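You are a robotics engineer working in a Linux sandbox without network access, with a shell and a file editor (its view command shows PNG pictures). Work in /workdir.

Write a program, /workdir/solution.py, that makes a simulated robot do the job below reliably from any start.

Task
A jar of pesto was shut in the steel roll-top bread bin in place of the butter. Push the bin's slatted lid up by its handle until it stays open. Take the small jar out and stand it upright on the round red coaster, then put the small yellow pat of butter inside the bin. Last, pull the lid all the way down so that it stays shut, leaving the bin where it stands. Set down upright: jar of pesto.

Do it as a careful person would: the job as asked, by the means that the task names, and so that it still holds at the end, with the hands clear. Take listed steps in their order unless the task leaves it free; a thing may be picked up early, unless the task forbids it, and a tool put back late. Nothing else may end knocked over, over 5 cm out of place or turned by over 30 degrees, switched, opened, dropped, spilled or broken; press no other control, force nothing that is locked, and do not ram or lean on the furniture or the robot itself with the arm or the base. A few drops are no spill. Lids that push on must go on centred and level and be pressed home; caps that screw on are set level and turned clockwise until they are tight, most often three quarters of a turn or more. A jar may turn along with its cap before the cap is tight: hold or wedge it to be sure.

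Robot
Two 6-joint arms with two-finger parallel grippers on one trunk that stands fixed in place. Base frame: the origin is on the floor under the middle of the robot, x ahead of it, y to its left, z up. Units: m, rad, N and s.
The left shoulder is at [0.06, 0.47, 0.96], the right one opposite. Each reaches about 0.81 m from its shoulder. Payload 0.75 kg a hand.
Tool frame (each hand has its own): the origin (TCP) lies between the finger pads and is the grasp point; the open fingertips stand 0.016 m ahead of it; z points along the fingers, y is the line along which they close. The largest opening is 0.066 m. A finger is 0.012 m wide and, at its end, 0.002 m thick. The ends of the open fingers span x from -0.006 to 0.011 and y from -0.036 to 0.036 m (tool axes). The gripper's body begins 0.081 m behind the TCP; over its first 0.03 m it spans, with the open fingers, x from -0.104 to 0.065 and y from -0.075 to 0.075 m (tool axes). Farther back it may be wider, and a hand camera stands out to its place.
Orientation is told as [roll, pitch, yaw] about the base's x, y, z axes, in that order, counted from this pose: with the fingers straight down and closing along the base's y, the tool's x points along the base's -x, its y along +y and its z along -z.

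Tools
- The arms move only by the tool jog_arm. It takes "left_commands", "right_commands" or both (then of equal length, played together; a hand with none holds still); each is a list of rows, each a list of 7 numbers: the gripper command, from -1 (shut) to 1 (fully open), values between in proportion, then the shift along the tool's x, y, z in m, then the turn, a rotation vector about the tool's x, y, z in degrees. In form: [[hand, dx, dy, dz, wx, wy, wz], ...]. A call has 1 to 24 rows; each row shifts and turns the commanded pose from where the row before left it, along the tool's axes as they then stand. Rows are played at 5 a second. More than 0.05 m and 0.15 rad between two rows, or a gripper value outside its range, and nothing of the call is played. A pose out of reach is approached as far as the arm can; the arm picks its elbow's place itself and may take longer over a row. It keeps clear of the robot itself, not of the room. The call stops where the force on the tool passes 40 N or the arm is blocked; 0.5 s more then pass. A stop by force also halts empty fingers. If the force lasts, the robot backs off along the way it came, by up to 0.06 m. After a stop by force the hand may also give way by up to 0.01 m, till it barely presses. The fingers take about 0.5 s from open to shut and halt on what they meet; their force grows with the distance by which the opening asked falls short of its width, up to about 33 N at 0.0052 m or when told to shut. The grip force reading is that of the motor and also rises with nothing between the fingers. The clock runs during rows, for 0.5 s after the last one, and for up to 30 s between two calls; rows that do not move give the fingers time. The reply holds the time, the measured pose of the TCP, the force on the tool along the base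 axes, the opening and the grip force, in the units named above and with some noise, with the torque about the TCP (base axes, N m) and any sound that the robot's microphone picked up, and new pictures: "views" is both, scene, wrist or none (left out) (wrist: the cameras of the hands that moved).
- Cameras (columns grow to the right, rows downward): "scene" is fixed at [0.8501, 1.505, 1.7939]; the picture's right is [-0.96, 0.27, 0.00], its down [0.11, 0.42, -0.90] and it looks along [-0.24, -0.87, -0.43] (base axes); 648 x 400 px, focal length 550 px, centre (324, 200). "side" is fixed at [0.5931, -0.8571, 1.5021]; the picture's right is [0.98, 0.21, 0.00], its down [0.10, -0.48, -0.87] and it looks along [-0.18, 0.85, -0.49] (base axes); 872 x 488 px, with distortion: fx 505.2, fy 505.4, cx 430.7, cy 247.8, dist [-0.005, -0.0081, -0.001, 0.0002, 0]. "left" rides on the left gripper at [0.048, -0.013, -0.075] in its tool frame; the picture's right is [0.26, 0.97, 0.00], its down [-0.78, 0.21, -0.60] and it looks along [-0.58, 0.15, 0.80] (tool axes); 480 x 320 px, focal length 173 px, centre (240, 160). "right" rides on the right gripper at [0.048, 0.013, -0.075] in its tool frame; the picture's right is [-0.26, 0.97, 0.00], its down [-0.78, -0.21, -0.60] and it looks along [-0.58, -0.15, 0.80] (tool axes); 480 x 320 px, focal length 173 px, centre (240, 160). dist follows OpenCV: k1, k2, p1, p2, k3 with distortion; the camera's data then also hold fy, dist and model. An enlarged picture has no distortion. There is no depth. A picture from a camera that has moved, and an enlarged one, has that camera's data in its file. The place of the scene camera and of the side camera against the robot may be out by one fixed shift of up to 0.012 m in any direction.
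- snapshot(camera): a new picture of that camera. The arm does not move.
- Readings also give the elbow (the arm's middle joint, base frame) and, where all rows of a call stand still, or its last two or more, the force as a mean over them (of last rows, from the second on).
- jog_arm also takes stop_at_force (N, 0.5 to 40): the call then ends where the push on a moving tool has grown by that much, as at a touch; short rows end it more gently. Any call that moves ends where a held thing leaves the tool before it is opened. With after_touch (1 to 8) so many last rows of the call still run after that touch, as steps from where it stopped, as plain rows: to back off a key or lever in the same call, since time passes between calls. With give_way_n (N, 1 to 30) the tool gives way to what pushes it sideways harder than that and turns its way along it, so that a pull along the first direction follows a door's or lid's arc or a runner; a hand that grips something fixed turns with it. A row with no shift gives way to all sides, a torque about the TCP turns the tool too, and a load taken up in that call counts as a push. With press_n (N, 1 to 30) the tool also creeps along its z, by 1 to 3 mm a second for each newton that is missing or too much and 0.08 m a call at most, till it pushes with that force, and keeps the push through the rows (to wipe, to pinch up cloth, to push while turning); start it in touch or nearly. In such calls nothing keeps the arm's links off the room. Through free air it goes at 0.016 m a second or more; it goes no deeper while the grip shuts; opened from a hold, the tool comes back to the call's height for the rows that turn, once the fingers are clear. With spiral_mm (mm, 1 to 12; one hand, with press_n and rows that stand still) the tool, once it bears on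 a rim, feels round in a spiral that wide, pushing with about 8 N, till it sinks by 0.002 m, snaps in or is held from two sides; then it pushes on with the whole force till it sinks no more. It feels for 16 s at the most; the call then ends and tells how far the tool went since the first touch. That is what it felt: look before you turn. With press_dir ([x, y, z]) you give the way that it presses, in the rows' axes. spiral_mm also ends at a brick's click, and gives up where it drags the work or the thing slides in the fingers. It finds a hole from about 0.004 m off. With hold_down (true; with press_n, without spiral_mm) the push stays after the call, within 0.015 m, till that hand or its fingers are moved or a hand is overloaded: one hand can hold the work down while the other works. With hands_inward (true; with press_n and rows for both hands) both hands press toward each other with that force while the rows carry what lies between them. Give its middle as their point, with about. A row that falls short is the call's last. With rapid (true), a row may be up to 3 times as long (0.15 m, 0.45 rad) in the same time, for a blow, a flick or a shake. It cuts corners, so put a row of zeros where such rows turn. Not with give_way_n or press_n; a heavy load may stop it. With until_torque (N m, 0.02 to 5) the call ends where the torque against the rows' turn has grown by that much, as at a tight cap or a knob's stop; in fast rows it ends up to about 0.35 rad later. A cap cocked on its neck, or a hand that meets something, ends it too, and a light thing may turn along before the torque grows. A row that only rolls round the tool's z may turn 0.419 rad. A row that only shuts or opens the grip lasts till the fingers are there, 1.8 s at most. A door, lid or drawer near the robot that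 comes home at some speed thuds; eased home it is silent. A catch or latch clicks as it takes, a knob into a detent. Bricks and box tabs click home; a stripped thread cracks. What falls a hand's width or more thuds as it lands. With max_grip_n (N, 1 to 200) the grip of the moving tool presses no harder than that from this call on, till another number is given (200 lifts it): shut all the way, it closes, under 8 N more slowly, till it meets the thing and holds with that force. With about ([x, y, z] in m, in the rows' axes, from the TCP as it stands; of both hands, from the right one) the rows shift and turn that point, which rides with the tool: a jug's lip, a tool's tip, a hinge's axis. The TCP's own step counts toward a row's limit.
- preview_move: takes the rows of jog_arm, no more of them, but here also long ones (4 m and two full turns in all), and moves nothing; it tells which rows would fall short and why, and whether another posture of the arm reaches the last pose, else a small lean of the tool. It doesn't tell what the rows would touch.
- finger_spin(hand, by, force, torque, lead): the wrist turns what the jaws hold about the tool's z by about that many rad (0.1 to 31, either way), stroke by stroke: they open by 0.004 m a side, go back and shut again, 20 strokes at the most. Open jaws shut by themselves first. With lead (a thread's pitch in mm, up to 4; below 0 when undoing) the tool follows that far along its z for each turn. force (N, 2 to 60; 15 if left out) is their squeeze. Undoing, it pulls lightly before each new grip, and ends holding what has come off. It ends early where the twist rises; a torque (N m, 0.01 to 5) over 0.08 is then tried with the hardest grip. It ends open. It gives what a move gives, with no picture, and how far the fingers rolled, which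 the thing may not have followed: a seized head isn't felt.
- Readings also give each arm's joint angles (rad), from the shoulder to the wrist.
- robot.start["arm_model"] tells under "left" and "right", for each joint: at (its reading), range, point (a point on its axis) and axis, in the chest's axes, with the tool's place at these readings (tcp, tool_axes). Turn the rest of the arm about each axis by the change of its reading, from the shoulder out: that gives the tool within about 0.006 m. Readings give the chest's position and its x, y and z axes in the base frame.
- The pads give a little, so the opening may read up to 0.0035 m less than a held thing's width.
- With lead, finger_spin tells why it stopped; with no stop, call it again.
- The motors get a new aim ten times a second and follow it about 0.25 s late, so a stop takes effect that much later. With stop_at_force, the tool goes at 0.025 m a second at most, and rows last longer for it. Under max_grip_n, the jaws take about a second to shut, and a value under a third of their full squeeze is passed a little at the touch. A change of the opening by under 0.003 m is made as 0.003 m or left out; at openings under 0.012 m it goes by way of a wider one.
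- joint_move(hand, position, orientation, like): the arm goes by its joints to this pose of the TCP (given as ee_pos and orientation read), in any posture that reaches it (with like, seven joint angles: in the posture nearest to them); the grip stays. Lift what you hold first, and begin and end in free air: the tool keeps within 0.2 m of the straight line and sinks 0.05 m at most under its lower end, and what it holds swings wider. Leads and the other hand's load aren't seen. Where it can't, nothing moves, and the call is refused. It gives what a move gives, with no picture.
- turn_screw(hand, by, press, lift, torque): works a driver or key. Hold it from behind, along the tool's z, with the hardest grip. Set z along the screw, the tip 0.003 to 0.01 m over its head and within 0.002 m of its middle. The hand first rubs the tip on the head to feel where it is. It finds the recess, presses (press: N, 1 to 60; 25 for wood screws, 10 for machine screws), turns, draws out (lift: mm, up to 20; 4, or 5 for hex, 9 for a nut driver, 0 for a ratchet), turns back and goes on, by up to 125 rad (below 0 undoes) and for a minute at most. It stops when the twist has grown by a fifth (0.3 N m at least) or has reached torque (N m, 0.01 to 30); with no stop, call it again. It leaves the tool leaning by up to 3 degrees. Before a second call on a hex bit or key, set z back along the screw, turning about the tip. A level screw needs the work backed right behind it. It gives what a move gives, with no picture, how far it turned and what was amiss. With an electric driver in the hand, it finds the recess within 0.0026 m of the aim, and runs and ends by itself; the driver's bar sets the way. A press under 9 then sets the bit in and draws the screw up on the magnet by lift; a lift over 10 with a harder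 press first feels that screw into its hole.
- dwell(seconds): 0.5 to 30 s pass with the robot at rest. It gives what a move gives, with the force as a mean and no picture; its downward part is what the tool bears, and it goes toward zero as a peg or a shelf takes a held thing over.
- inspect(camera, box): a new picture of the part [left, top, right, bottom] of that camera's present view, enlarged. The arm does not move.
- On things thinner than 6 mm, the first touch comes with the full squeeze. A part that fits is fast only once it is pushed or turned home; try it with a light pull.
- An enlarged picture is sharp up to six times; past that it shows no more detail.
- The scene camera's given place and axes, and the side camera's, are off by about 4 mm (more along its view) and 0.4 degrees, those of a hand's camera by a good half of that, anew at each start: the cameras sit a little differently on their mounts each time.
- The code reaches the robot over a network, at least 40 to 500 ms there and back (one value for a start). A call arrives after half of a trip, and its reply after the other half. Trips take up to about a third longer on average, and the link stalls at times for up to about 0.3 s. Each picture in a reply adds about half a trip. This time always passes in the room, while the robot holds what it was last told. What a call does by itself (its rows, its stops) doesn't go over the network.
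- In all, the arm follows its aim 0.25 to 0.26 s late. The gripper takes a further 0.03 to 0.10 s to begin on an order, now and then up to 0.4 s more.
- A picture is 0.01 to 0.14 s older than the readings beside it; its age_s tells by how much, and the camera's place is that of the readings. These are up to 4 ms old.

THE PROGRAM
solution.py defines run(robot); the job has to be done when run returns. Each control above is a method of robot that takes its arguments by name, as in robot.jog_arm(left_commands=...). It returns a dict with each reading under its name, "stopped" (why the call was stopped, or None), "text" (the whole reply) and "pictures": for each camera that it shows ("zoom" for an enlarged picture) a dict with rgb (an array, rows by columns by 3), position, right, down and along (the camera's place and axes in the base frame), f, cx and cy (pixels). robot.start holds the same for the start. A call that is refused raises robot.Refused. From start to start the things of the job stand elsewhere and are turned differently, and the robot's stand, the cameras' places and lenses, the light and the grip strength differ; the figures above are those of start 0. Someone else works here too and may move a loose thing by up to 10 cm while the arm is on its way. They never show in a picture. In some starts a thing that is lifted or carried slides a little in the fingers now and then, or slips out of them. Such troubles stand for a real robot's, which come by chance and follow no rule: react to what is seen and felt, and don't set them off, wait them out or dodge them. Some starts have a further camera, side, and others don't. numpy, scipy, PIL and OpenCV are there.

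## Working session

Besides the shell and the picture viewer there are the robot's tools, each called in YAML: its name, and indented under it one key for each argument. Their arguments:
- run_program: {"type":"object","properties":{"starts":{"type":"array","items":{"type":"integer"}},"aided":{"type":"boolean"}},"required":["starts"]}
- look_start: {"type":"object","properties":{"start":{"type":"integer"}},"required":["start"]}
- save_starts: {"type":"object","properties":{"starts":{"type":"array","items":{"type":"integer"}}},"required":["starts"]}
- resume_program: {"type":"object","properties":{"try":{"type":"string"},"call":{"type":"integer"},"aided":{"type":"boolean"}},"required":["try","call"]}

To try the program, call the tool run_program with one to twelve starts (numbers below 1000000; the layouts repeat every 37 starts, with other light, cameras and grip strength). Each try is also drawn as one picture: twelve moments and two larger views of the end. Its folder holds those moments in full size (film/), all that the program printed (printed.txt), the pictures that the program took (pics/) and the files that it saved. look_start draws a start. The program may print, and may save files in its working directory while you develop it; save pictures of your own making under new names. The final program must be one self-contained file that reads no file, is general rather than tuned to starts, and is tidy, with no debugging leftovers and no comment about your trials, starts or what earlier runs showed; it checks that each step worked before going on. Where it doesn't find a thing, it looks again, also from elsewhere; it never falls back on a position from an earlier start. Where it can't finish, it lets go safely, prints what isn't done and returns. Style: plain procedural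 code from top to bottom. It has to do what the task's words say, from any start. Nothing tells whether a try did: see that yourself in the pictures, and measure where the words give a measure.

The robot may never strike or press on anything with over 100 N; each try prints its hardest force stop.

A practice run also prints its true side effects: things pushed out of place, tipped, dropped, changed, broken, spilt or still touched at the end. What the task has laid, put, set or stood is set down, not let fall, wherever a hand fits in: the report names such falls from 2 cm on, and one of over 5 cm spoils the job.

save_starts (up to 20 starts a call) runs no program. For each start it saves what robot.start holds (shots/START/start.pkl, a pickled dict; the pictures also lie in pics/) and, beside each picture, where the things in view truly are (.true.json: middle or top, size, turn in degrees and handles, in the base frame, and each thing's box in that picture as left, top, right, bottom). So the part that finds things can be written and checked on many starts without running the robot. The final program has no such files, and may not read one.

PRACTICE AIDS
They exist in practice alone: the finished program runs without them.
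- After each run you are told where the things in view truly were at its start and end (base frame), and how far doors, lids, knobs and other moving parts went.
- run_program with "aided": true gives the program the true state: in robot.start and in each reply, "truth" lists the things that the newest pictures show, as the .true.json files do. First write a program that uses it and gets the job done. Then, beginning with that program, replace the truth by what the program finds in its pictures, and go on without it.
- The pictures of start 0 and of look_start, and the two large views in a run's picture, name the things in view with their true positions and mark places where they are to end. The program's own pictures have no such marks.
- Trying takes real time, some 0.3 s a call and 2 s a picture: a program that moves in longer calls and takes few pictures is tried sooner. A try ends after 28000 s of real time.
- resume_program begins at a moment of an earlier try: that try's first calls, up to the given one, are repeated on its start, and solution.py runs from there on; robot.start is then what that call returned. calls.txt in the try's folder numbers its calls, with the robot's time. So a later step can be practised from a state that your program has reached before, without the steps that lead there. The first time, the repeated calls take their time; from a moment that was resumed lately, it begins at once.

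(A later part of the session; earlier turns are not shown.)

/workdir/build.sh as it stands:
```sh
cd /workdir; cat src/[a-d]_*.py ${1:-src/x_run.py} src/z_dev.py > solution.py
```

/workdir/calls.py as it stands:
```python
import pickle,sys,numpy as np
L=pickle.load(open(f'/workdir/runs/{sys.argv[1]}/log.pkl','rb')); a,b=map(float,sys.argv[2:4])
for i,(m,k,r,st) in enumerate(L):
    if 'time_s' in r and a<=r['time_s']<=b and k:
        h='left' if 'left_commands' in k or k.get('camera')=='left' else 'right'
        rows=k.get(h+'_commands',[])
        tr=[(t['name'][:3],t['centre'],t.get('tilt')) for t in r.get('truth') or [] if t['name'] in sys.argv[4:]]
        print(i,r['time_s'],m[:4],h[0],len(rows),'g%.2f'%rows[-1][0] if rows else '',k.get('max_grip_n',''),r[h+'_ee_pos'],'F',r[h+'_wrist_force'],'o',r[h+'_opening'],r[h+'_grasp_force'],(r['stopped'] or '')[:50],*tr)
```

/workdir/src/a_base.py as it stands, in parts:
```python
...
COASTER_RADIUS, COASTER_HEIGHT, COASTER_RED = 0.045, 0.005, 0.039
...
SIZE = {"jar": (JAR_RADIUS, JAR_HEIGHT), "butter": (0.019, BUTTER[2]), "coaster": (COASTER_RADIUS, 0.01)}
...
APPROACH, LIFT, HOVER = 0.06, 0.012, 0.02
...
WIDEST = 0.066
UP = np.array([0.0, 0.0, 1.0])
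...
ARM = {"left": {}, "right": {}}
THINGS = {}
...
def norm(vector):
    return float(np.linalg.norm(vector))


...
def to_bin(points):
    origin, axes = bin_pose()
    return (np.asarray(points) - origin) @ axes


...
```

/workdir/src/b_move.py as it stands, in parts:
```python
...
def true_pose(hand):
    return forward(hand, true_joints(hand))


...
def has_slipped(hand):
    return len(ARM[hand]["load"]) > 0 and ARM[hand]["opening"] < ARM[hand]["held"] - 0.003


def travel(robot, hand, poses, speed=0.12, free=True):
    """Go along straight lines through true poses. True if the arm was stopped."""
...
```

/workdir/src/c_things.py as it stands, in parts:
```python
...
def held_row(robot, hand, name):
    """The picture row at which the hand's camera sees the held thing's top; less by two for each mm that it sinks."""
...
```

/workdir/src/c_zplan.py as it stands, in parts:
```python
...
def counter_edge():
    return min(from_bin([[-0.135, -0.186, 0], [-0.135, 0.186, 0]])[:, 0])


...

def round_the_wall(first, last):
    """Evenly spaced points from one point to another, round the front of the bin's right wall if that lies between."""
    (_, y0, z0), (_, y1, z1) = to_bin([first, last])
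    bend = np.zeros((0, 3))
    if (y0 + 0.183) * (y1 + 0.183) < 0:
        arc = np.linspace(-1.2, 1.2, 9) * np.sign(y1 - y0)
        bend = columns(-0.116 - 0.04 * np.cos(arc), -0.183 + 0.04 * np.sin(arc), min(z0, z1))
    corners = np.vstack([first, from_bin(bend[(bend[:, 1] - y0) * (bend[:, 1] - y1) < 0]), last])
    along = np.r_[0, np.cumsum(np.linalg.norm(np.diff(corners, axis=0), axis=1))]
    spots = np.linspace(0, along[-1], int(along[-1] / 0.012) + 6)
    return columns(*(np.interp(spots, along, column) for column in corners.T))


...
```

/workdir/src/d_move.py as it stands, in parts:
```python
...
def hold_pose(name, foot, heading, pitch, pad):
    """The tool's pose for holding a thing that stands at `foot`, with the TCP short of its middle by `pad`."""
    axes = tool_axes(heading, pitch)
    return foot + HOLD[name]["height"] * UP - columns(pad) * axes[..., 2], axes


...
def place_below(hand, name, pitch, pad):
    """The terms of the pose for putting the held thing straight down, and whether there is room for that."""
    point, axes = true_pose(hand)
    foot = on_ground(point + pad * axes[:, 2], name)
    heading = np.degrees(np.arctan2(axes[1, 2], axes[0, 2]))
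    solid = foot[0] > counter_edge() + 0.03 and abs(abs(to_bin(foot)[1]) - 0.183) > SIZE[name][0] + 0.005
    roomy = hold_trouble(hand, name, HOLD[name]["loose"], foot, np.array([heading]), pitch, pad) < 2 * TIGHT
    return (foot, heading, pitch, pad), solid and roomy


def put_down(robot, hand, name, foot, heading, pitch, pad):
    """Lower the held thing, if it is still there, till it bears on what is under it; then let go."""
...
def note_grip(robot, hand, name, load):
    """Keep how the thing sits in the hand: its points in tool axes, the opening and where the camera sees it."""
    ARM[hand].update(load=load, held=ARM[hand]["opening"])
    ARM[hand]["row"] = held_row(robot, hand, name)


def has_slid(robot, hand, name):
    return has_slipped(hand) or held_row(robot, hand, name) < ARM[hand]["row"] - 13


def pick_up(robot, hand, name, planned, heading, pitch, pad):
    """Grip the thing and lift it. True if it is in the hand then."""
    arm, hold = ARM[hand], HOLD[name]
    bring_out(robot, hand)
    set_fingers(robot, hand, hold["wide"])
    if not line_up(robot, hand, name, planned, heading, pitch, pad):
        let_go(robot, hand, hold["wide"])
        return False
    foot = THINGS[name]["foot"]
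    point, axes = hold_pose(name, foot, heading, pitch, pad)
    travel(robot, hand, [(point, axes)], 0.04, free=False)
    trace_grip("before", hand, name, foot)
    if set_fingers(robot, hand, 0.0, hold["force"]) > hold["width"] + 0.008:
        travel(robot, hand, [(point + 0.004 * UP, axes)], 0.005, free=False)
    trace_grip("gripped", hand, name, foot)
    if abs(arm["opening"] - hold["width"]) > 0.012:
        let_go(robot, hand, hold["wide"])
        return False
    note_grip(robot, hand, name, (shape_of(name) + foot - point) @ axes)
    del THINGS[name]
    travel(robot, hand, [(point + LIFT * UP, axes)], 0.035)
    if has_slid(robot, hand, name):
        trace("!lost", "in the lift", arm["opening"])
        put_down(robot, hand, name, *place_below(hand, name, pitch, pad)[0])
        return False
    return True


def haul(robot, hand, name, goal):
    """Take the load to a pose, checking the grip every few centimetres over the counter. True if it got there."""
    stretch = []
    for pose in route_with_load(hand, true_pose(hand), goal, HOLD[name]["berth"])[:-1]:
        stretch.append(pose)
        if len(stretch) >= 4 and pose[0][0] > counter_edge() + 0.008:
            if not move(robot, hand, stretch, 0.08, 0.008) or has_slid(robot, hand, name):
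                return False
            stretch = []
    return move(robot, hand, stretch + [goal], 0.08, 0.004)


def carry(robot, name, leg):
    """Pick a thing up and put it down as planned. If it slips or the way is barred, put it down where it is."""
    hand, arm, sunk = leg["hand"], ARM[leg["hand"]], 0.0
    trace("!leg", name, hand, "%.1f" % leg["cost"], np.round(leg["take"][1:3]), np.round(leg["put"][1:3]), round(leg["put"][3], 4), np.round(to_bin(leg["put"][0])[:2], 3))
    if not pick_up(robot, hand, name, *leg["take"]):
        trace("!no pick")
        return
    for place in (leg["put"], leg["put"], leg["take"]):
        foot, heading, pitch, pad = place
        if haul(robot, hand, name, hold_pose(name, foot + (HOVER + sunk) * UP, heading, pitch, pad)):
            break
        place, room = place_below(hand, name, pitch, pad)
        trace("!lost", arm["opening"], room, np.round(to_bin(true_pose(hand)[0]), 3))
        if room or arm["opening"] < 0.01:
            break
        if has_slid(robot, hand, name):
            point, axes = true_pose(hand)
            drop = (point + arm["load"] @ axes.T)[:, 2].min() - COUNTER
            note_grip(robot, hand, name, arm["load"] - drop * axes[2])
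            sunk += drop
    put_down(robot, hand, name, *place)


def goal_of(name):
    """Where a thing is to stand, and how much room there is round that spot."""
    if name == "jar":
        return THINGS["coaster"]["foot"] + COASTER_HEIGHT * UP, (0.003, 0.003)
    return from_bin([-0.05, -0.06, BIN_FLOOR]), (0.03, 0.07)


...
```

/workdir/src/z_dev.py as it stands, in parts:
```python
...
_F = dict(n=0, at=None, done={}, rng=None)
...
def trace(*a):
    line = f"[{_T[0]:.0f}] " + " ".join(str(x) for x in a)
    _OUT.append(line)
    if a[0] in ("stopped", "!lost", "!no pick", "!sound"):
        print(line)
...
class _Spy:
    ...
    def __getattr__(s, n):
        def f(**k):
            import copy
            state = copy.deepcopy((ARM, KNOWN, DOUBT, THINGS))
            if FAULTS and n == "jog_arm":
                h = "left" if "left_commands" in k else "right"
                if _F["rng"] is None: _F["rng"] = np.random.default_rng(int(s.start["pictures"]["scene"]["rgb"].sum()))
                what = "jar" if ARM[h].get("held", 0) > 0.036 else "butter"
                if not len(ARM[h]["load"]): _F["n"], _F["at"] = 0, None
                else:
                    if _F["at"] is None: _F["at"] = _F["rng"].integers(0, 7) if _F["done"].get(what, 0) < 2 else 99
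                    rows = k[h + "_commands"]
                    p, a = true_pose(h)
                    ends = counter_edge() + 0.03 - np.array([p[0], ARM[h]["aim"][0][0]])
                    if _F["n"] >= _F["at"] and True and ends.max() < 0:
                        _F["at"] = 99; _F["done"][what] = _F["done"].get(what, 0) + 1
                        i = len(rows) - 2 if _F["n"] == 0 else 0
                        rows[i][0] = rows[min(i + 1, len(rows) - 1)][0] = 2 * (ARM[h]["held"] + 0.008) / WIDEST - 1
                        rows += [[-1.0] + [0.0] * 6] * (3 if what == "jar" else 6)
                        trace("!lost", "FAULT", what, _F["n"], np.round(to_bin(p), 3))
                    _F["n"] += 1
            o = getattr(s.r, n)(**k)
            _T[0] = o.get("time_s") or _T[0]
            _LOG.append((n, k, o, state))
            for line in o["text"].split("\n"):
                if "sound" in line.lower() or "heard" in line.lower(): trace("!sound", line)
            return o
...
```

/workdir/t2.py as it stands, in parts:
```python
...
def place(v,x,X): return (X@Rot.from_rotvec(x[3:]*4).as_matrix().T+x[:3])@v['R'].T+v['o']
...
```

```bash
cd /workdir && python3 calls.py 028_start45 185 203 "jar of pesto" | grep jog | cut -c1-170; grep "leg jar\|gripped" runs/028_start45/trace.txt; echo; grep "mark\|leg\|grip \|lost\|look" runs/028_start19/trace.txt | grep "^\[\(1[5-9]\|2[0-9]\|3[01]\)[0-9]\]" | cut -c1-130
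```

```text
69 189.4 jog_ r 7 g-1.00  [0.4576, 0.0772, 0.9675] F [10.1, 23.2, -6.7] o 0.0488 21.3  ('jar', [0.469, 0.059, 0.954], 1)
71 191.5 jog_ r 5 g-1.00  [0.4316, 0.0463, 0.9686] F [8.3, 17.5, -8.3] o 0.0488 21.2  ('jar', [0.442, 0.027, 0.955], 1)
73 195.0 jog_ r 12 g-1.00  [0.4202, -0.0367, 0.9685] F [6.2, 16.9, -6.9] o 0.0488 20.6  ('jar', [0.429, -0.057, 0.956], 3)
75 197.0 jog_ r 5 g-1.00  [0.4601, -0.0549, 0.971] F [-8.8, -12.6, -0.1] o 0.0488 21.8  ('jar', [0.468, -0.075, 0.958], 3)
77 199.7 jog_ r 8 g-1.00  [0.5054, -0.0643, 0.9854] F [0.0, 1.4, -6.4] o 0.0 16.0  ('jar', [9.783, -356.051, -59.987], 69)
78 201.4 jog_ r 3 g1.00 200 [0.5066, -0.0636, 0.9879] F [4.0, 6.6, -5.2] o 0.0658 0.1  ('jar', [9.783, -356.051, -59.987], 69)
[79] !leg jar left 1.3 [-16.  40.] [-14.  40.] 0.002 [-0.087 -0.08 ]
[109] !leg jar left 1.9 [-9. 23.] [-14.  23.] 0.002 [-0.087 -0.08 ]
[130] grip gripped left jar opening 0.0474 tcp-foot [-1.5 -0.1 42.3]
[167] !leg jar right 1.3 [16. 25.] [60. 25.] 0.002 [ 0.076 -0.258]
[181] grip gripped right jar opening 0.0488 tcp-foot [-1.3 -0.  44.2]

[154] look 54 right jar 0.80 d0.16 [-0.084 -0.077] [6 4] |
[156] look 56 right jar 0.77 d0.13 [-0.087 -0.079] [3 2] |
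[158] grip before right jar opening 0.0659 tcp-foot [-0.4 -0.1 43.7]
[161] grip gripped right jar opening 0.0486 tcp-foot [ 1.3  0.  44. ]
[161] mark 59 jar right 216.0 [11  4 -1] 0.0486
[162] mark 61 jar right 217.0 [10  4 -2] 0.0486
[168] mark 63 jar right 216.0 [11  3 -1] 0.0486
[172] mark 65 jar right 214.0 [12  0 -1] 0.0486
[175] mark 67 jar right 214.0 [12  1 -1] 0.0486
[175] !lost FAULT jar 4 [-0.095 -0.258  0.052]
[177] !lost 0.0451 [ True] [-0.07  -0.293  0.056]
[180] grip down right jar opening 0.0448 tcp-foot [ 0.5  0.7 56.9]
[188] look 74 right jar 0.95 d0.24 [-0.078 -0.294] [-1  1] | butter 0.96 d0.32 [ 0.049 -0.48 ] [6 2] | coaster 0.97 d0.28 [ 0.007 
[192] look 76 right jar 0.92 d0.23 [-0.077 -0.295] [0 0] | butter 0.95 d0.27 [ 0.049 -0.479] [6 3] | coaster 0.95 d0.25 [ 0.007 -0
[192] !leg jar right 0.1 [14. 39.] [ 6. 39.] 0.002 [ 0.008 -0.35 ]
[199] look 78 right jar 0.91 d0.16 [-0.071 -0.294] [6 1] | butter 0.94 d0.32 [ 0.052 -0.487] [10 -4] | coaster 0.52 d0.25 [ 0.022 
[201] look 80 right jar 0.93 d0.14 [-0.072 -0.294] [5 1] | butter 0.94 d0.31 [ 0.051 -0.486] [ 9 -3] | coaster 0.52 d0.23 [ 0.022 
[204] grip before right jar opening 0.0659 tcp-foot [-2.2  0.4 41.9]
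[206] grip gripped right jar opening 0.049 tcp-foot [-1.4  1.3 42.6]
[206] mark 83 jar right 215.0 [9 2 1] 0.049
[208] mark 85 jar right 214.0 [8 2 0] 0.049
[212] mark 87 jar right 214.0 [9 1 2] 0.049
[215] !lost 0.0406 [ True] [-0.025 -0.326  0.069]
[218] grip down right jar opening 0.0406 tcp-foot [ 1.2 -0.6 64. ]
[224] look 94 right jar 0.83 d0.24 [-0.037 -0.324] [-5  6] | butter 0.94 d0.29 [ 0.048 -0.48 ] [6 3] | coaster 0.64 d0.27 [ 0.019 
[229] look 96 right jar 0.65 d0.23 [-0.037 -0.324] [-5  5] | butter 0.94 d0.27 [ 0.048 -0.479] [6 4] | coaster 0.69 d0.26 [ 0.018 
[229] !leg jar right 0.1 [64. 37.] [59. 37.] 0.002 [ 0.019 -0.353]
[233] look 98 right jar 0.77 d0.16 [-0.036 -0.32 ] [-3  9] | coaster 0.59 d0.17 [ 0.019 -0.349] [3 9] |
[236] look 100 right jar 0.75 d0.14 [-0.035 -0.319] [-2 11] | coaster 0.66 d0.16 [ 0.02  -0.348] [5 9] |
[239] grip before right jar opening 0.0656 tcp-foot [-0.7 -2.  43.8]
[241] grip gripped right jar opening 0.0506 tcp-foot [ 0.8 -0.7 44. ]
[241] mark 103 jar right 220.0 [7 3 0] 0.0506
[243] mark 105 jar right 220.0 [7 3 0] 0.0506
[247] !lost 0.0461 [ True] [-0.015 -0.334  0.068]
[250] grip down right jar opening 0.0454 tcp-foot [ 2.5 -1.4 61.5]
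[258] look 112 right jar 0.75 d0.24 [-0.028 -0.334] [-6  5] | butter 0.97 d0.29 [ 0.048 -0.479] [6 3] | coaster 0.52 d0.28 [ 0.031
[262] look 114 right jar 0.67 d0.22 [-0.028 -0.335] [-6  5] | butter 0.93 d0.26 [ 0.048 -0.479] [6 3] | coaster 0.56 d0.25 [ 0.03 
[262] !leg jar right 0.1 [ 7. 43.] [ 8. 43.] 0.002 [ 0.031 -0.358]
[266] look 116 right jar 0.77 d0.16 [-0.026 -0.335] [-5  5] | butter 0.96 d0.27 [ 0.051 -0.485] [ 9 -3] | coaster 0.39 d0.22 [ 0.0
[268] look 118 right jar 0.68 d0.14 [-0.026 -0.335] [-5  5] | butter 0.96 d0.26 [ 0.05  -0.485] [ 8 -2] | coaster 0.35 d0.21 [ 0.0
[271] grip before right jar opening 0.0659 tcp-foot [-2.  -0.8 44.7]
[274] grip gripped right jar opening 0.0496 tcp-foot [-0.9  0.1 44.7]
[274] mark 121 jar right 202.0 [2 2 7] 0.0496
[276] mark 123 jar right 202.0 [1 2 7] 0.0496
[279] mark 125 jar right 171.0 [15  0 16] 0.0486
[279] !lost 0.0486 [ True] [-0.006 -0.346  0.066]
[282] grip down right jar opening 0.0486 tcp-foot [ 1.   2.  58.7]
[289] look 131 right jar 0.95 d0.26 [ 0.008 -0.347] [1 5] | butter 0.94 d0.28 [ 0.048 -0.479] [5 4] | coaster 0.44 d0.28 [ 0.037 -
[294] look 133 right jar 0.95 d0.23 [ 0.006 -0.348] [-1  4] | butter 0.96 d0.26 [ 0.048 -0.479] [6 4] | coaster 0.46 d0.25 [ 0.037
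[294] !leg jar right 0.1 [ 6. 39.] [ 5. 39.] 0.002 [ 0.037 -0.362]
[297] look 135 right jar 0.92 d0.16 [ 0.01 -0.35] [4 3] | butter 0.95 d0.24 [ 0.05  -0.484] [ 8 -1] | coaster 0.35 d0.20 [ 0.044 -
[300] look 137 right jar 0.95 d0.15 [ 0.011 -0.349] [5 3] | butter 0.95 d0.23 [ 0.052 -0.485] [ 9 -3] | coaster 0.37 d0.18 [ 0.045
[303] grip before right jar opening 0.0656 tcp-foot [-3.1 -1.4 43. ]
[305] grip gripped right jar opening 0.0486 tcp-foot [-1.4 -1.3 43.4]
[305] mark 140 jar right 211.0 [9 1 2] 0.0486
[307] mark 142 jar right 211.0 [8 1 2] 0.0486
[310] mark 144 jar right 199.0 [12  1  6] 0.0486
[316] grip down right jar opening 0.0486 tcp-foot [-0.   0.3 48.8]
```

```bash
cd /workdir && python3 - <<'E'
def sub(p,*pairs):
    s=open(p).read()
    for a,b in pairs:
        assert s.count(a)==1,(p,a,s.count(a))
        s=s.replace(a,b)
    open(p,'w').write(s)
s=open('src/d_move.py').read()
a=s.index('def carry('); b=s.index('def goal_of')
s=s[:a]+'''def carry(robot, name, leg):
    """Pick a thing up and put it down as planned; sooner if the way is barred, or if it slides short of the wall."""
    hand, arm, sunk, barred = leg["hand"], ARM[leg["hand"]], 0.0, 0
    trace("!leg", name, hand, "%.1f" % leg["cost"], np.round(leg["take"][1:3]), np.round(leg["put"][1:3]), round(leg["put"][3], 4), np.round(to_bin(leg["put"][0])[:2], 3))
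    if not pick_up(robot, hand, name, *leg["take"]):
        trace("!no pick")
        return
    for attempt in range(8):
        foot, heading, pitch, pad = place = leg["put"] if barred < 2 else leg["take"]
        if haul(robot, hand, name, hold_pose(name, foot + (HOVER + sunk) * UP, heading, pitch, pad)):
            break
        (place, room), slide = place_below(hand, name, pitch, pad), slide_of(robot, hand, name)
        trace("!lost", arm["opening"], room, round(slide, 3), np.round(to_bin(true_pose(hand)[0]), 3))
        barred += not slide
        if arm["opening"] < 0.01 or barred > 2 or room and (not slide or wall_between(place[0], foot)):
            break
        point, axes = true_pose(hand)
        note_grip(robot, hand, name, arm["load"] - slide * axes[2])
        travel(robot, hand, [(point + slide * UP, axes)], 0.035)
        sunk += slide
    put_down(robot, hand, name, *place)


'''+s[b:]
open('src/d_move.py','w').write(s)
sub('src/d_move.py',('''def has_slid(robot, hand, name):
    return has_slipped(hand) or held_row(robot, hand, name) < ARM[hand]["row"] - 13
''','''def slide_of(robot, hand, name):
    """How far the held thing has sunk in the fingers since its grip was noted; 0 if too little to matter."""
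    slide = min(np.nan_to_num(ARM[hand]["row"] - held_row(robot, hand, name)) / 2000, 0.025)
    return max(slide, 0.008) if has_slipped(hand) else slide * (slide > 0.006)
'''),
('''    if has_slid(robot, hand, name):
        trace("!lost", "in''','''    if slide_of(robot, hand, name):
        trace("!lost", "in'''),
('or has_slid(robot, hand, name):','or slide_of(robot, hand, name):'),
('''    solid = foot[0] > counter_edge() + 0.03 and abs(abs(to_bin(foot)[1]) - 0.183) > SIZE[name][0] + 0.005
''','''    to_wall = abs(abs(to_bin(foot)[1]) - 0.183) - 0.005
    to_rim = abs(norm((foot - THINGS["coaster"]["foot"])[:2]) - COASTER_RADIUS)
    solid = foot[0] > counter_edge() + 0.03 and min(to_wall, to_rim) > SIZE[name][0]
'''))
sub('src/c_zplan.py',('''def round_the_wall(first, last):''','''def wall_between(first, last):
    return np.prod(to_bin([first, last])[:, 1] + 0.183) < 0


def round_the_wall(first, last):'''),('if (y0 + 0.183) * (y1 + 0.183) < 0:','if wall_between(first, last):'))
sub('src/z_dev.py',('''rows[i][0] = rows[min(i + 1, len(rows) - 1)][0] = 2 * (ARM[h]["held"] + 0.008) / WIDEST - 1''','''rows[i][0] = rows[min(i + 1, len(rows) - 1)][0] = 2 * (ARM[h]["held"] + 0.005) / WIDEST - 1'''),
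('''i = len(rows) - 2 if _F["n"] == 0 else 0''','''i = len(rows) - 2'''))
E
sh build.sh
```

```text
(no output)
```

run_program:
  starts: [19,45,3,7,2,12]
  aided: true

```text
start 19: the program ran to its end; ended at 446 s after 199 calls; force stops 0; side effects: none; picture: runs/029_start19/film.png
truly, at the start (base frame, m): bread bin lid middle [0.473, 0.2, 0.992], turned to -0.0 degrees (shut 0.0, open 105.0); cork coaster middle [0.572, -0.154, 0.912], turned 99.0 degrees; butter pat middle [0.607, -0.283, 0.917], turned -85.0 degrees; pasta roller gap dial middle [0.552, -0.661, 0.985], turned to 0.0 degrees (shut 0.0, open 120.0); pasta roller back roller middle [0.568, -0.77, 0.998], turned to 0.0 degrees (shut 0.0, open 360.0); bread bin middle [0.556, 0.2, 0.973], turned -90.0 degrees; pasta roller crank middle [0.551, -0.801, 0.998], turned to 0.0 degrees (shut 0.0, open 360.0)
truly, at the end (base frame, m): bread bin lid middle [0.473, 0.2, 0.992], turned to -0.0 degrees (shut 0.0, open 105.0); jar of pesto middle [0.577, -0.152, 0.95], turned -130.0 degrees; cork coaster middle [0.573, -0.153, 0.912], turned 99.0 degrees; butter pat middle [0.485, 0.097, 0.923], turned -160.0 degrees; pasta roller gap dial middle [0.552, -0.661, 0.985], turned to 0.0 degrees (shut 0.0, open 120.0); pasta roller back roller middle [0.568, -0.77, 0.998], turned to 0.0 degrees (shut 0.0, open 360.0); pasta roller crank middle [0.551, -0.801, 0.998], turned to 0.0 degrees (shut 0.0, open 360.0); bread bin middle [0.556, 0.2, 0.973], turned -90.0 degrees
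truly, parts that move: bread bin lid turns from 0 (shut) to 105 (open) degrees: -0 at the start, -0 to 104.1 on the way, -0 at the end; pasta roller gap dial turns from 0 (shut) to 120 (open) degrees: 0 at the start, 0 to 0 on the way, 0 at the end; pasta roller back roller turns from 0 (shut) to 360 (open) degrees: 0 at the start, 0 to 0 on the way, 0 at the end; pasta roller crank turns from 0 (shut) to 360 (open) degrees: 0 at the start, 0 to 0 on the way, 0 at the end; baking top drawer slides from 0 (shut) to 377 (open) mm: 0 at the start, 0 to 0 on the way, 0 at the end; spring scale pan slides from -2 (shut) to 22 (open) mm: -0 at the start, -0 to -0 on the way, -0 at the end; nut cracker ram slides from 0 (shut) to 35 (open) mm: -0 at the start, -0 to -0 on the way, -0 at the end; baking second drawer slides from 0 (shut) to 377 (open) mm: 0 at the start, 0 to 0 on the way, 0 at the end
[121] !lost FAULT jar 4 [-0.088 -0.079  0.063]
[176] !lost FAULT jar 4 [-0.093 -0.261  0.053]
[179] !lost 0.0403 [ True] 0.01 [-0.075 -0.298  0.057]
[265] !lost FAULT butter 0 [ 0.048 -0.479  0.023]
[268] !lost in the lift 0.0291
[276] !no pick
[305] !lost FAULT butter 2 [ 0.017 -0.452  0.045]
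[311] !lost 0.0 [ True] 0.012 [-0.026 -0.428  0.044]
[421] !sound heard: thud
Done: the jar stands on the coaster, the butter is in the bin and the lid is shut.

start 45: the program ran to its end; ended at 391 s after 176 calls; force stops 0; side effects: none; picture: runs/029_start45/film.png
truly, at the start (base frame, m): bread bin lid middle [0.503, 0.158, 0.992], turned to -0.0 degrees (shut 0.0, open 105.0); jar of pesto middle [0.528, 0.083, 0.951], turned -100.0 degrees; cork coaster middle [0.62, -0.123, 0.912], turned -6.0 degrees; butter pat middle [0.512, -0.346, 0.917], turned 46.0 degrees
truly, at the end (base frame, m): bread bin lid middle [0.502, 0.157, 0.992], turned to -0.0 degrees (shut 0.0, open 105.0); jar of pesto middle [0.616, -0.132, 0.95], turned -67.0 degrees; cork coaster middle [0.62, -0.123, 0.912], turned -6.0 degrees; butter pat middle [0.493, 0.056, 0.923], turned 11.0 degrees; pasta roller gap dial middle [0.602, -0.761, 0.985], turned to 0.0 degrees (shut 0.0, open 120.0)
truly, parts that move: bread bin lid turns from 0 (shut) to 105 (open) degrees: -0 at the start, -0 to 103.3 on the way, -0 at the end; spring scale needle turns from 0 (shut) to 320 (open) degrees: -0 at the start, -0 to -0 on the way, -0 at the end; pasta roller gap dial turns from 0 (shut) to 120 (open) degrees: 0 at the start, 0 to 0 on the way, 0 at the end; baking top drawer slides from 0 (shut) to 377 (open) mm: 0 at the start, 0 to 0 on the way, 0 at the end; baking second drawer slides from 0 (shut) to 377 (open) mm: 0 at the start, 0 to 0 on the way, 0 at the end; nut cracker ram slides from 0 (shut) to 35 (open) mm: -0 at the start, -0 to -0 on the way, -0 at the end; nut cracker lever turns from 0 (shut) to 80 (open) degrees: -0 at the start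, -0 to -0 on the way, -0 at the end; spring scale pan slides from -2 (shut) to 22 (open) mm: -0 at the start, -0 to -0 on the way, -0 at the end
[118] !lost FAULT jar 3 [-0.088 -0.081  0.067]
[170] !lost FAULT jar 4 [-0.071 -0.233  0.07 ]
[174] !lost 0.0358 [False] 0.025 [-0.031 -0.234  0.077]
[226] !lost FAULT butter 3 [ 0.023 -0.389  0.045]
[231] !lost 0.0 [ True] 0.016 [ 0.011 -0.346  0.045]
[268] !lost FAULT butter 3 [-0.036 -0.29   0.043]
[272] !lost 0.0 [ True] 0.013 [-0.068 -0.261  0.043]
Done: the jar stands on the coaster, the butter is in the bin and the lid is shut.

start 3: the program ran to its end; ended at 468 s after 200 calls; force stops 0; side effects: none; picture: runs/029_start3/film.png
truly, at the start (base frame, m): bread bin lid middle [0.523, 0.2, 0.992], turned to -0.0 degrees (shut 0.0, open 105.0); jar of pesto middle [0.56, 0.13, 0.951], turned -90.0 degrees; cork coaster middle [0.529, -0.125, 0.912], turned 36.0 degrees; butter pat middle [0.679, -0.253, 0.917], turned -17.0 degrees; pasta roller gap dial middle [0.602, -0.661, 0.985], turned to 0.0 degrees (shut 0.0, open 120.0)
truly, at the end (base frame, m): bread bin lid middle [0.524, 0.199, 0.992], turned to -0.0 degrees (shut 0.0, open 105.0); jar of pesto middle [0.537, -0.121, 0.95], turned -54.0 degrees; cork coaster middle [0.531, -0.126, 0.912], turned 35.0 degrees; butter pat middle [0.553, 0.14, 0.923], turned 69.0 degrees; pasta roller gap dial middle [0.602, -0.661, 0.985], turned to 0.0 degrees (shut 0.0, open 120.0)
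truly, parts that move: bread bin lid turns from 0 (shut) to 105 (open) degrees: -0 at the start, -0 to 104.3 on the way, -0 at the end; pasta roller gap dial turns from 0 (shut) to 120 (open) degrees: 0 at the start, 0 to 0 on the way, 0 at the end; baking top drawer slides from 0 (shut) to 377 (open) mm: 0 at the start, 0 to 0 on the way, 0 at the end; spring scale pan slides from -2 (shut) to 22 (open) mm: -0 at the start, -0 to -0 on the way, -0 at the end; nut cracker ram slides from 0 (shut) to 35 (open) mm: -0 at the start, -0 to -0 on the way, -0 at the end; baking second drawer slides from 0 (shut) to 377 (open) mm: 0 at the start, 0 to 0 on the way, 0 at the end; nut cracker lever turns from 0 (shut) to 80 (open) degrees: -0 at the start, -0 to -0 on the way, -0 at the end; salad spinner crank turns from 0 (shut) to 360 (open) degrees: -0 at the start, -0 to -0 on the way, -0 at the end
[119] !lost FAULT jar 5 [-0.09  -0.081  0.056]
[171] !lost FAULT jar 4 [-0.101 -0.262  0.057]
[174] !lost 0.0446 False 0.025 [-0.094 -0.3    0.069]
[221] !lost FAULT butter 1 [ 0.065 -0.45   0.031]
[231] !lost 0.0 [False] 0.016 [ 0.048 -0.407  0.049]
[274] !lost FAULT butter 5 [-0.02  -0.264  0.086]
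[280] !lost 0.0 [ True] 0.018 [-0.062 -0.243  0.051]
Done: the jar stands on the coaster, the butter is in the bin and the lid is shut.

start 7: the program ran to its end; ended at 349 s after 160 calls; force stops 0; side effects: none; picture: runs/029_start7/film.png
truly, at the start (base frame, m): bread bin lid middle [0.473, 0.05, 0.992], turned to -0.0 degrees (shut 0.0, open 105.0); jar of pesto middle [0.51, -0.02, 0.951], turned -90.0 degrees; cork coaster middle [0.643, -0.258, 0.912], turned 107.0 degrees; butter pat middle [0.533, -0.419, 0.917], turned 177.0 degrees
truly, at the end (base frame, m): bread bin lid middle [0.473, 0.049, 0.992], turned to -0.0 degrees (shut 0.0, open 105.0); jar of pesto middle [0.627, -0.256, 0.95], turned -96.0 degrees; cork coaster middle [0.643, -0.258, 0.912], turned 107.0 degrees; butter pat middle [0.481, -0.026, 0.923], turned -158.0 degrees
truly, parts that move: bread bin lid turns from 0 (shut) to 105 (open) degrees: -0 at the start, -0 to 102.3 on the way, -0 at the end; nut cracker lever turns from 0 (shut) to 80 (open) degrees: -0 at the start, -0 to -0 on the way, -0 at the end; baking top drawer slides from 0 (shut) to 377 (open) mm: 0 at the start, 0 to 0 on the way, 0 at the end; spring scale pan slides from -2 (shut) to 22 (open) mm: -0 at the start, -0 to -0 on the way, -0 at the end; nut cracker ram slides from 0 (shut) to 35 (open) mm: -0 at the start, -0 to -0 on the way, -0 at the end; baking second drawer slides from 0 (shut) to 377 (open) mm: 0 at the start, 0 to 0 on the way, 0 at the end; salad spinner lid turns from 0 (shut) to 100 (open) degrees: -0 at the start, -0 to -0 on the way, -0 at the end; salad spinner crank turns from 0 (shut) to 360 (open) degrees: -0 at the start, -0 to -0 on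 the way, -0 at the end
[106] !lost in the lift 0.0491
[111] !no pick
[139] !lost FAULT jar 1 [-0.046 -0.066  0.056]
[145] !lost 0.0476 [ True] 0.016 [-0.084 -0.088  0.062]
[198] !lost FAULT jar 6 [-0.02  -0.307  0.052]
[201] !lost 0.039 False 0.025 [ 0.025 -0.308  0.066]
[270] !lost FAULT butter 9 [-0.096 -0.099  0.049]
[275] !lost 0.0 [ True] 0.025 [-0.071 -0.063  0.05 ]
Done: the jar stands on the coaster, the butter is in the bin and the lid is shut.

start 2: the program ran to its end; ended at 354 s after 171 calls; force stops 0; side effects: none; picture: runs/029_start2/film.png
truly, at the start (base frame, m): bread bin lid middle [0.523, 0.15, 0.992], turned to -0.0 degrees (shut 0.0, open 105.0); jar of pesto middle [0.56, 0.08, 0.951], turned -90.0 degrees; cork coaster middle [0.637, -0.154, 0.912], turned -110.0 degrees; butter pat middle [0.543, -0.2, 0.917], turned -26.0 degrees; pasta roller gap dial middle [0.602, -0.711, 0.985], turned to 0.0 degrees (shut 0.0, open 120.0)
truly, at the end (base frame, m): bread bin lid middle [0.524, 0.149, 0.992], turned to -0.0 degrees (shut 0.0, open 105.0); jar of pesto middle [0.66, -0.162, 0.95], turned -88.0 degrees; cork coaster middle [0.66, -0.16, 0.912], turned -114.0 degrees; butter pat middle [0.527, 0.042, 0.923], turned -75.0 degrees; pasta roller gap dial middle [0.602, -0.711, 0.985], turned to 0.0 degrees (shut 0.0, open 120.0)
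truly, parts that move: bread bin lid turns from 0 (shut) to 105 (open) degrees: -0 at the start, -0 to 102.3 on the way, -0 at the end; pasta roller gap dial turns from 0 (shut) to 120 (open) degrees: 0 at the start, 0 to 0 on the way, 0 at the end; nut cracker lever turns from 0 (shut) to 80 (open) degrees: -0 at the start, -0 to -0 on the way, -0 at the end; spring scale pan slides from -2 (shut) to 22 (open) mm: -0 at the start, -0 to -0 on the way, -0 at the end; baking top drawer slides from 0 (shut) to 377 (open) mm: 0 at the start, 0 to 0 on the way, 0 at the end; nut cracker ram slides from 0 (shut) to 35 (open) mm: -0 at the start, -0 to -0 on the way, -0 at the end; baking second drawer slides from 0 (shut) to 377 (open) mm: 0 at the start, 0 to 0 on the way, 0 at the end; salad spinner crank turns from 0 (shut) to 360 (open) degrees: -0 at the start, -0 to -0 on the way, -0 at the end
[100] !no pick
[133] !lost FAULT jar 5 [-0.088 -0.08   0.063]
[184] !lost FAULT jar 6 [-0.062 -0.264  0.058]
[186] !lost 0.0398 False 0.025 [-0.025 -0.282  0.068]
[189] stopped right stopped in row 5 (right hand): the held thing left the tool; the commanded pose is now the measured one
[192] !lost 0.0 False 0.025 [-0.008 -0.296  0.084]
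[209] !no pick
[281] !lost FAULT butter 6 [-0.094 -0.115  0.048]
[285] !lost 0.0 [ True] 0.025 [-0.075 -0.102  0.045]
Done: the jar stands on the coaster, the butter is in the bin and the lid is shut.

start 12: the program ran to its end; ended at 371 s after 161 calls; force stops 0; side effects: none; picture: runs/029_start12/film.png
truly, at the start (base frame, m): bread bin lid middle [0.453, 0.157, 0.992], turned to -0.0 degrees (shut 0.0, open 105.0); jar of pesto middle [0.496, 0.091, 0.951], turned -85.0 degrees; cork coaster middle [0.565, -0.14, 0.912], turned 134.0 degrees; butter pat middle [0.533, -0.261, 0.917], turned 85.0 degrees; pasta roller gap dial middle [0.552, -0.711, 0.985], turned to 0.0 degrees (shut 0.0, open 120.0)
truly, at the end (base frame, m): bread bin lid middle [0.453, 0.155, 0.992], turned to 0.1 degrees (shut 0.0, open 105.0); jar of pesto middle [0.565, -0.144, 0.95], turned -42.0 degrees; cork coaster middle [0.565, -0.14, 0.912], turned 134.0 degrees; butter pat middle [0.477, 0.061, 0.923], turned 108.0 degrees; pasta roller gap dial middle [0.552, -0.711, 0.985], turned to 0.0 degrees (shut 0.0, open 120.0)
truly, parts that move: bread bin lid turns from 0 (shut) to 105 (open) degrees: -0 at the start, -0 to 102.3 on the way, 0.1 at the end; pasta roller gap dial turns from 0 (shut) to 120 (open) degrees: 0 at the start, 0 to 0 on the way, 0 at the end; spring scale needle turns from 0 (shut) to 320 (open) degrees: -0 at the start, -0 to -0 on the way, -0 at the end; baking top drawer slides from 0 (shut) to 377 (open) mm: 0 at the start, 0 to 0 on the way, 0 at the end; spring scale pan slides from -2 (shut) to 22 (open) mm: -0 at the start, -0 to -0 on the way, -0 at the end; nut cracker lever turns from 0 (shut) to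 80 (open) degrees: -0 at the start, -0 to -0 on the way, -0 at the end; nut cracker ram slides from 0 (shut) to 35 (open) mm: -0 at the start, -0 to -0 on the way, -0 at the end; salad spinner crank turns from 0 (shut) to 360 (open) degrees: -0 at the start, -0 to -0 on the way, -0 at the end
[133] !lost FAULT jar 6 [-0.129 -0.221  0.054]
[136] !lost 0.0428 [ True] 0.015 [-0.094 -0.24   0.056]
[195] !lost FAULT butter 3 [-0.081 -0.342  0.044]
[200] !lost 0.0 [ True] 0.008 [-0.101 -0.304  0.04 ]
[234] !lost FAULT butter 2 [-0.11  -0.281  0.042]
[240] !lost 0.0 [ True] 0.009 [-0.131 -0.245  0.043]
Done: the jar stands on the coaster, the butter is in the bin and the lid is shut.
```

```bash
cd /workdir && ls && ls runs | tail -5 && wc -l src/*.py && cat build.sh final.py
```

```text
base19.txt
build.sh
c1.pkl
c1.py
c10.py
c11.py
c12.py
c13.py
c14.py
c15.py
c16.py
c17.py
c18.py
c19.py
c2.py
c20.py
c21.py
c22.py
c23.py
c24.py
c25.py
c26.py
c27.py
c28.py
c29.py
c3.pkl
c3.py
c30.py
c31.py
c32.py
c33.py
c34.py
c35.py
c4.py
c5.py
c6.py
c7.pkl
c7.py
c8.py
c9.py
calls.py
ends.pkl
fake.py
final.py
fit.py
geo.pkl
geo.py
jc.py
kin.py
lib.py
looks.pkl
mont.py
new19.txt
old
p1.txt
p2.txt
paths.pkl
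pics
plan_butter.txt
plan_coaster.txt
plan_jar.txt
plan_none.txt
runs
shots
solution.py
src
start0
t1.py
t2.py
t3.py
t4.py
t5.py
t6.py
t7.py
t8.py
truth.py
v
vis.py
029_start19
029_start2
029_start3
029_start45
029_start7
  143 src/a_base.py
  137 src/b_move.py
  290 src/c_see.py
  166 src/c_things.py
  206 src/c_zplan.py
   86 src/d_lid.py
  247 src/d_move.py
   31 src/x_run.py
   52 src/x_test.py
  114 src/z_dev.py
 1472 total
cd /workdir; cat src/[a-d]_*.py ${1:-src/x_run.py} src/z_dev.py > solution.py
import glob, re
parts = [open(f).read().strip("\n") for f in sorted(glob.glob("src/[a-d]_*.py")) + ["src/x_run.py"]]
text = "\n\n\n".join(parts) + "\n"
text = "".join(l for l in text.splitlines(True) if not re.match(r"\s*trace(_\w+)?\(", l))
assert "trace" not in text
open("solution.py", "w").write(text)
compile(text, "solution.py", "exec")
```

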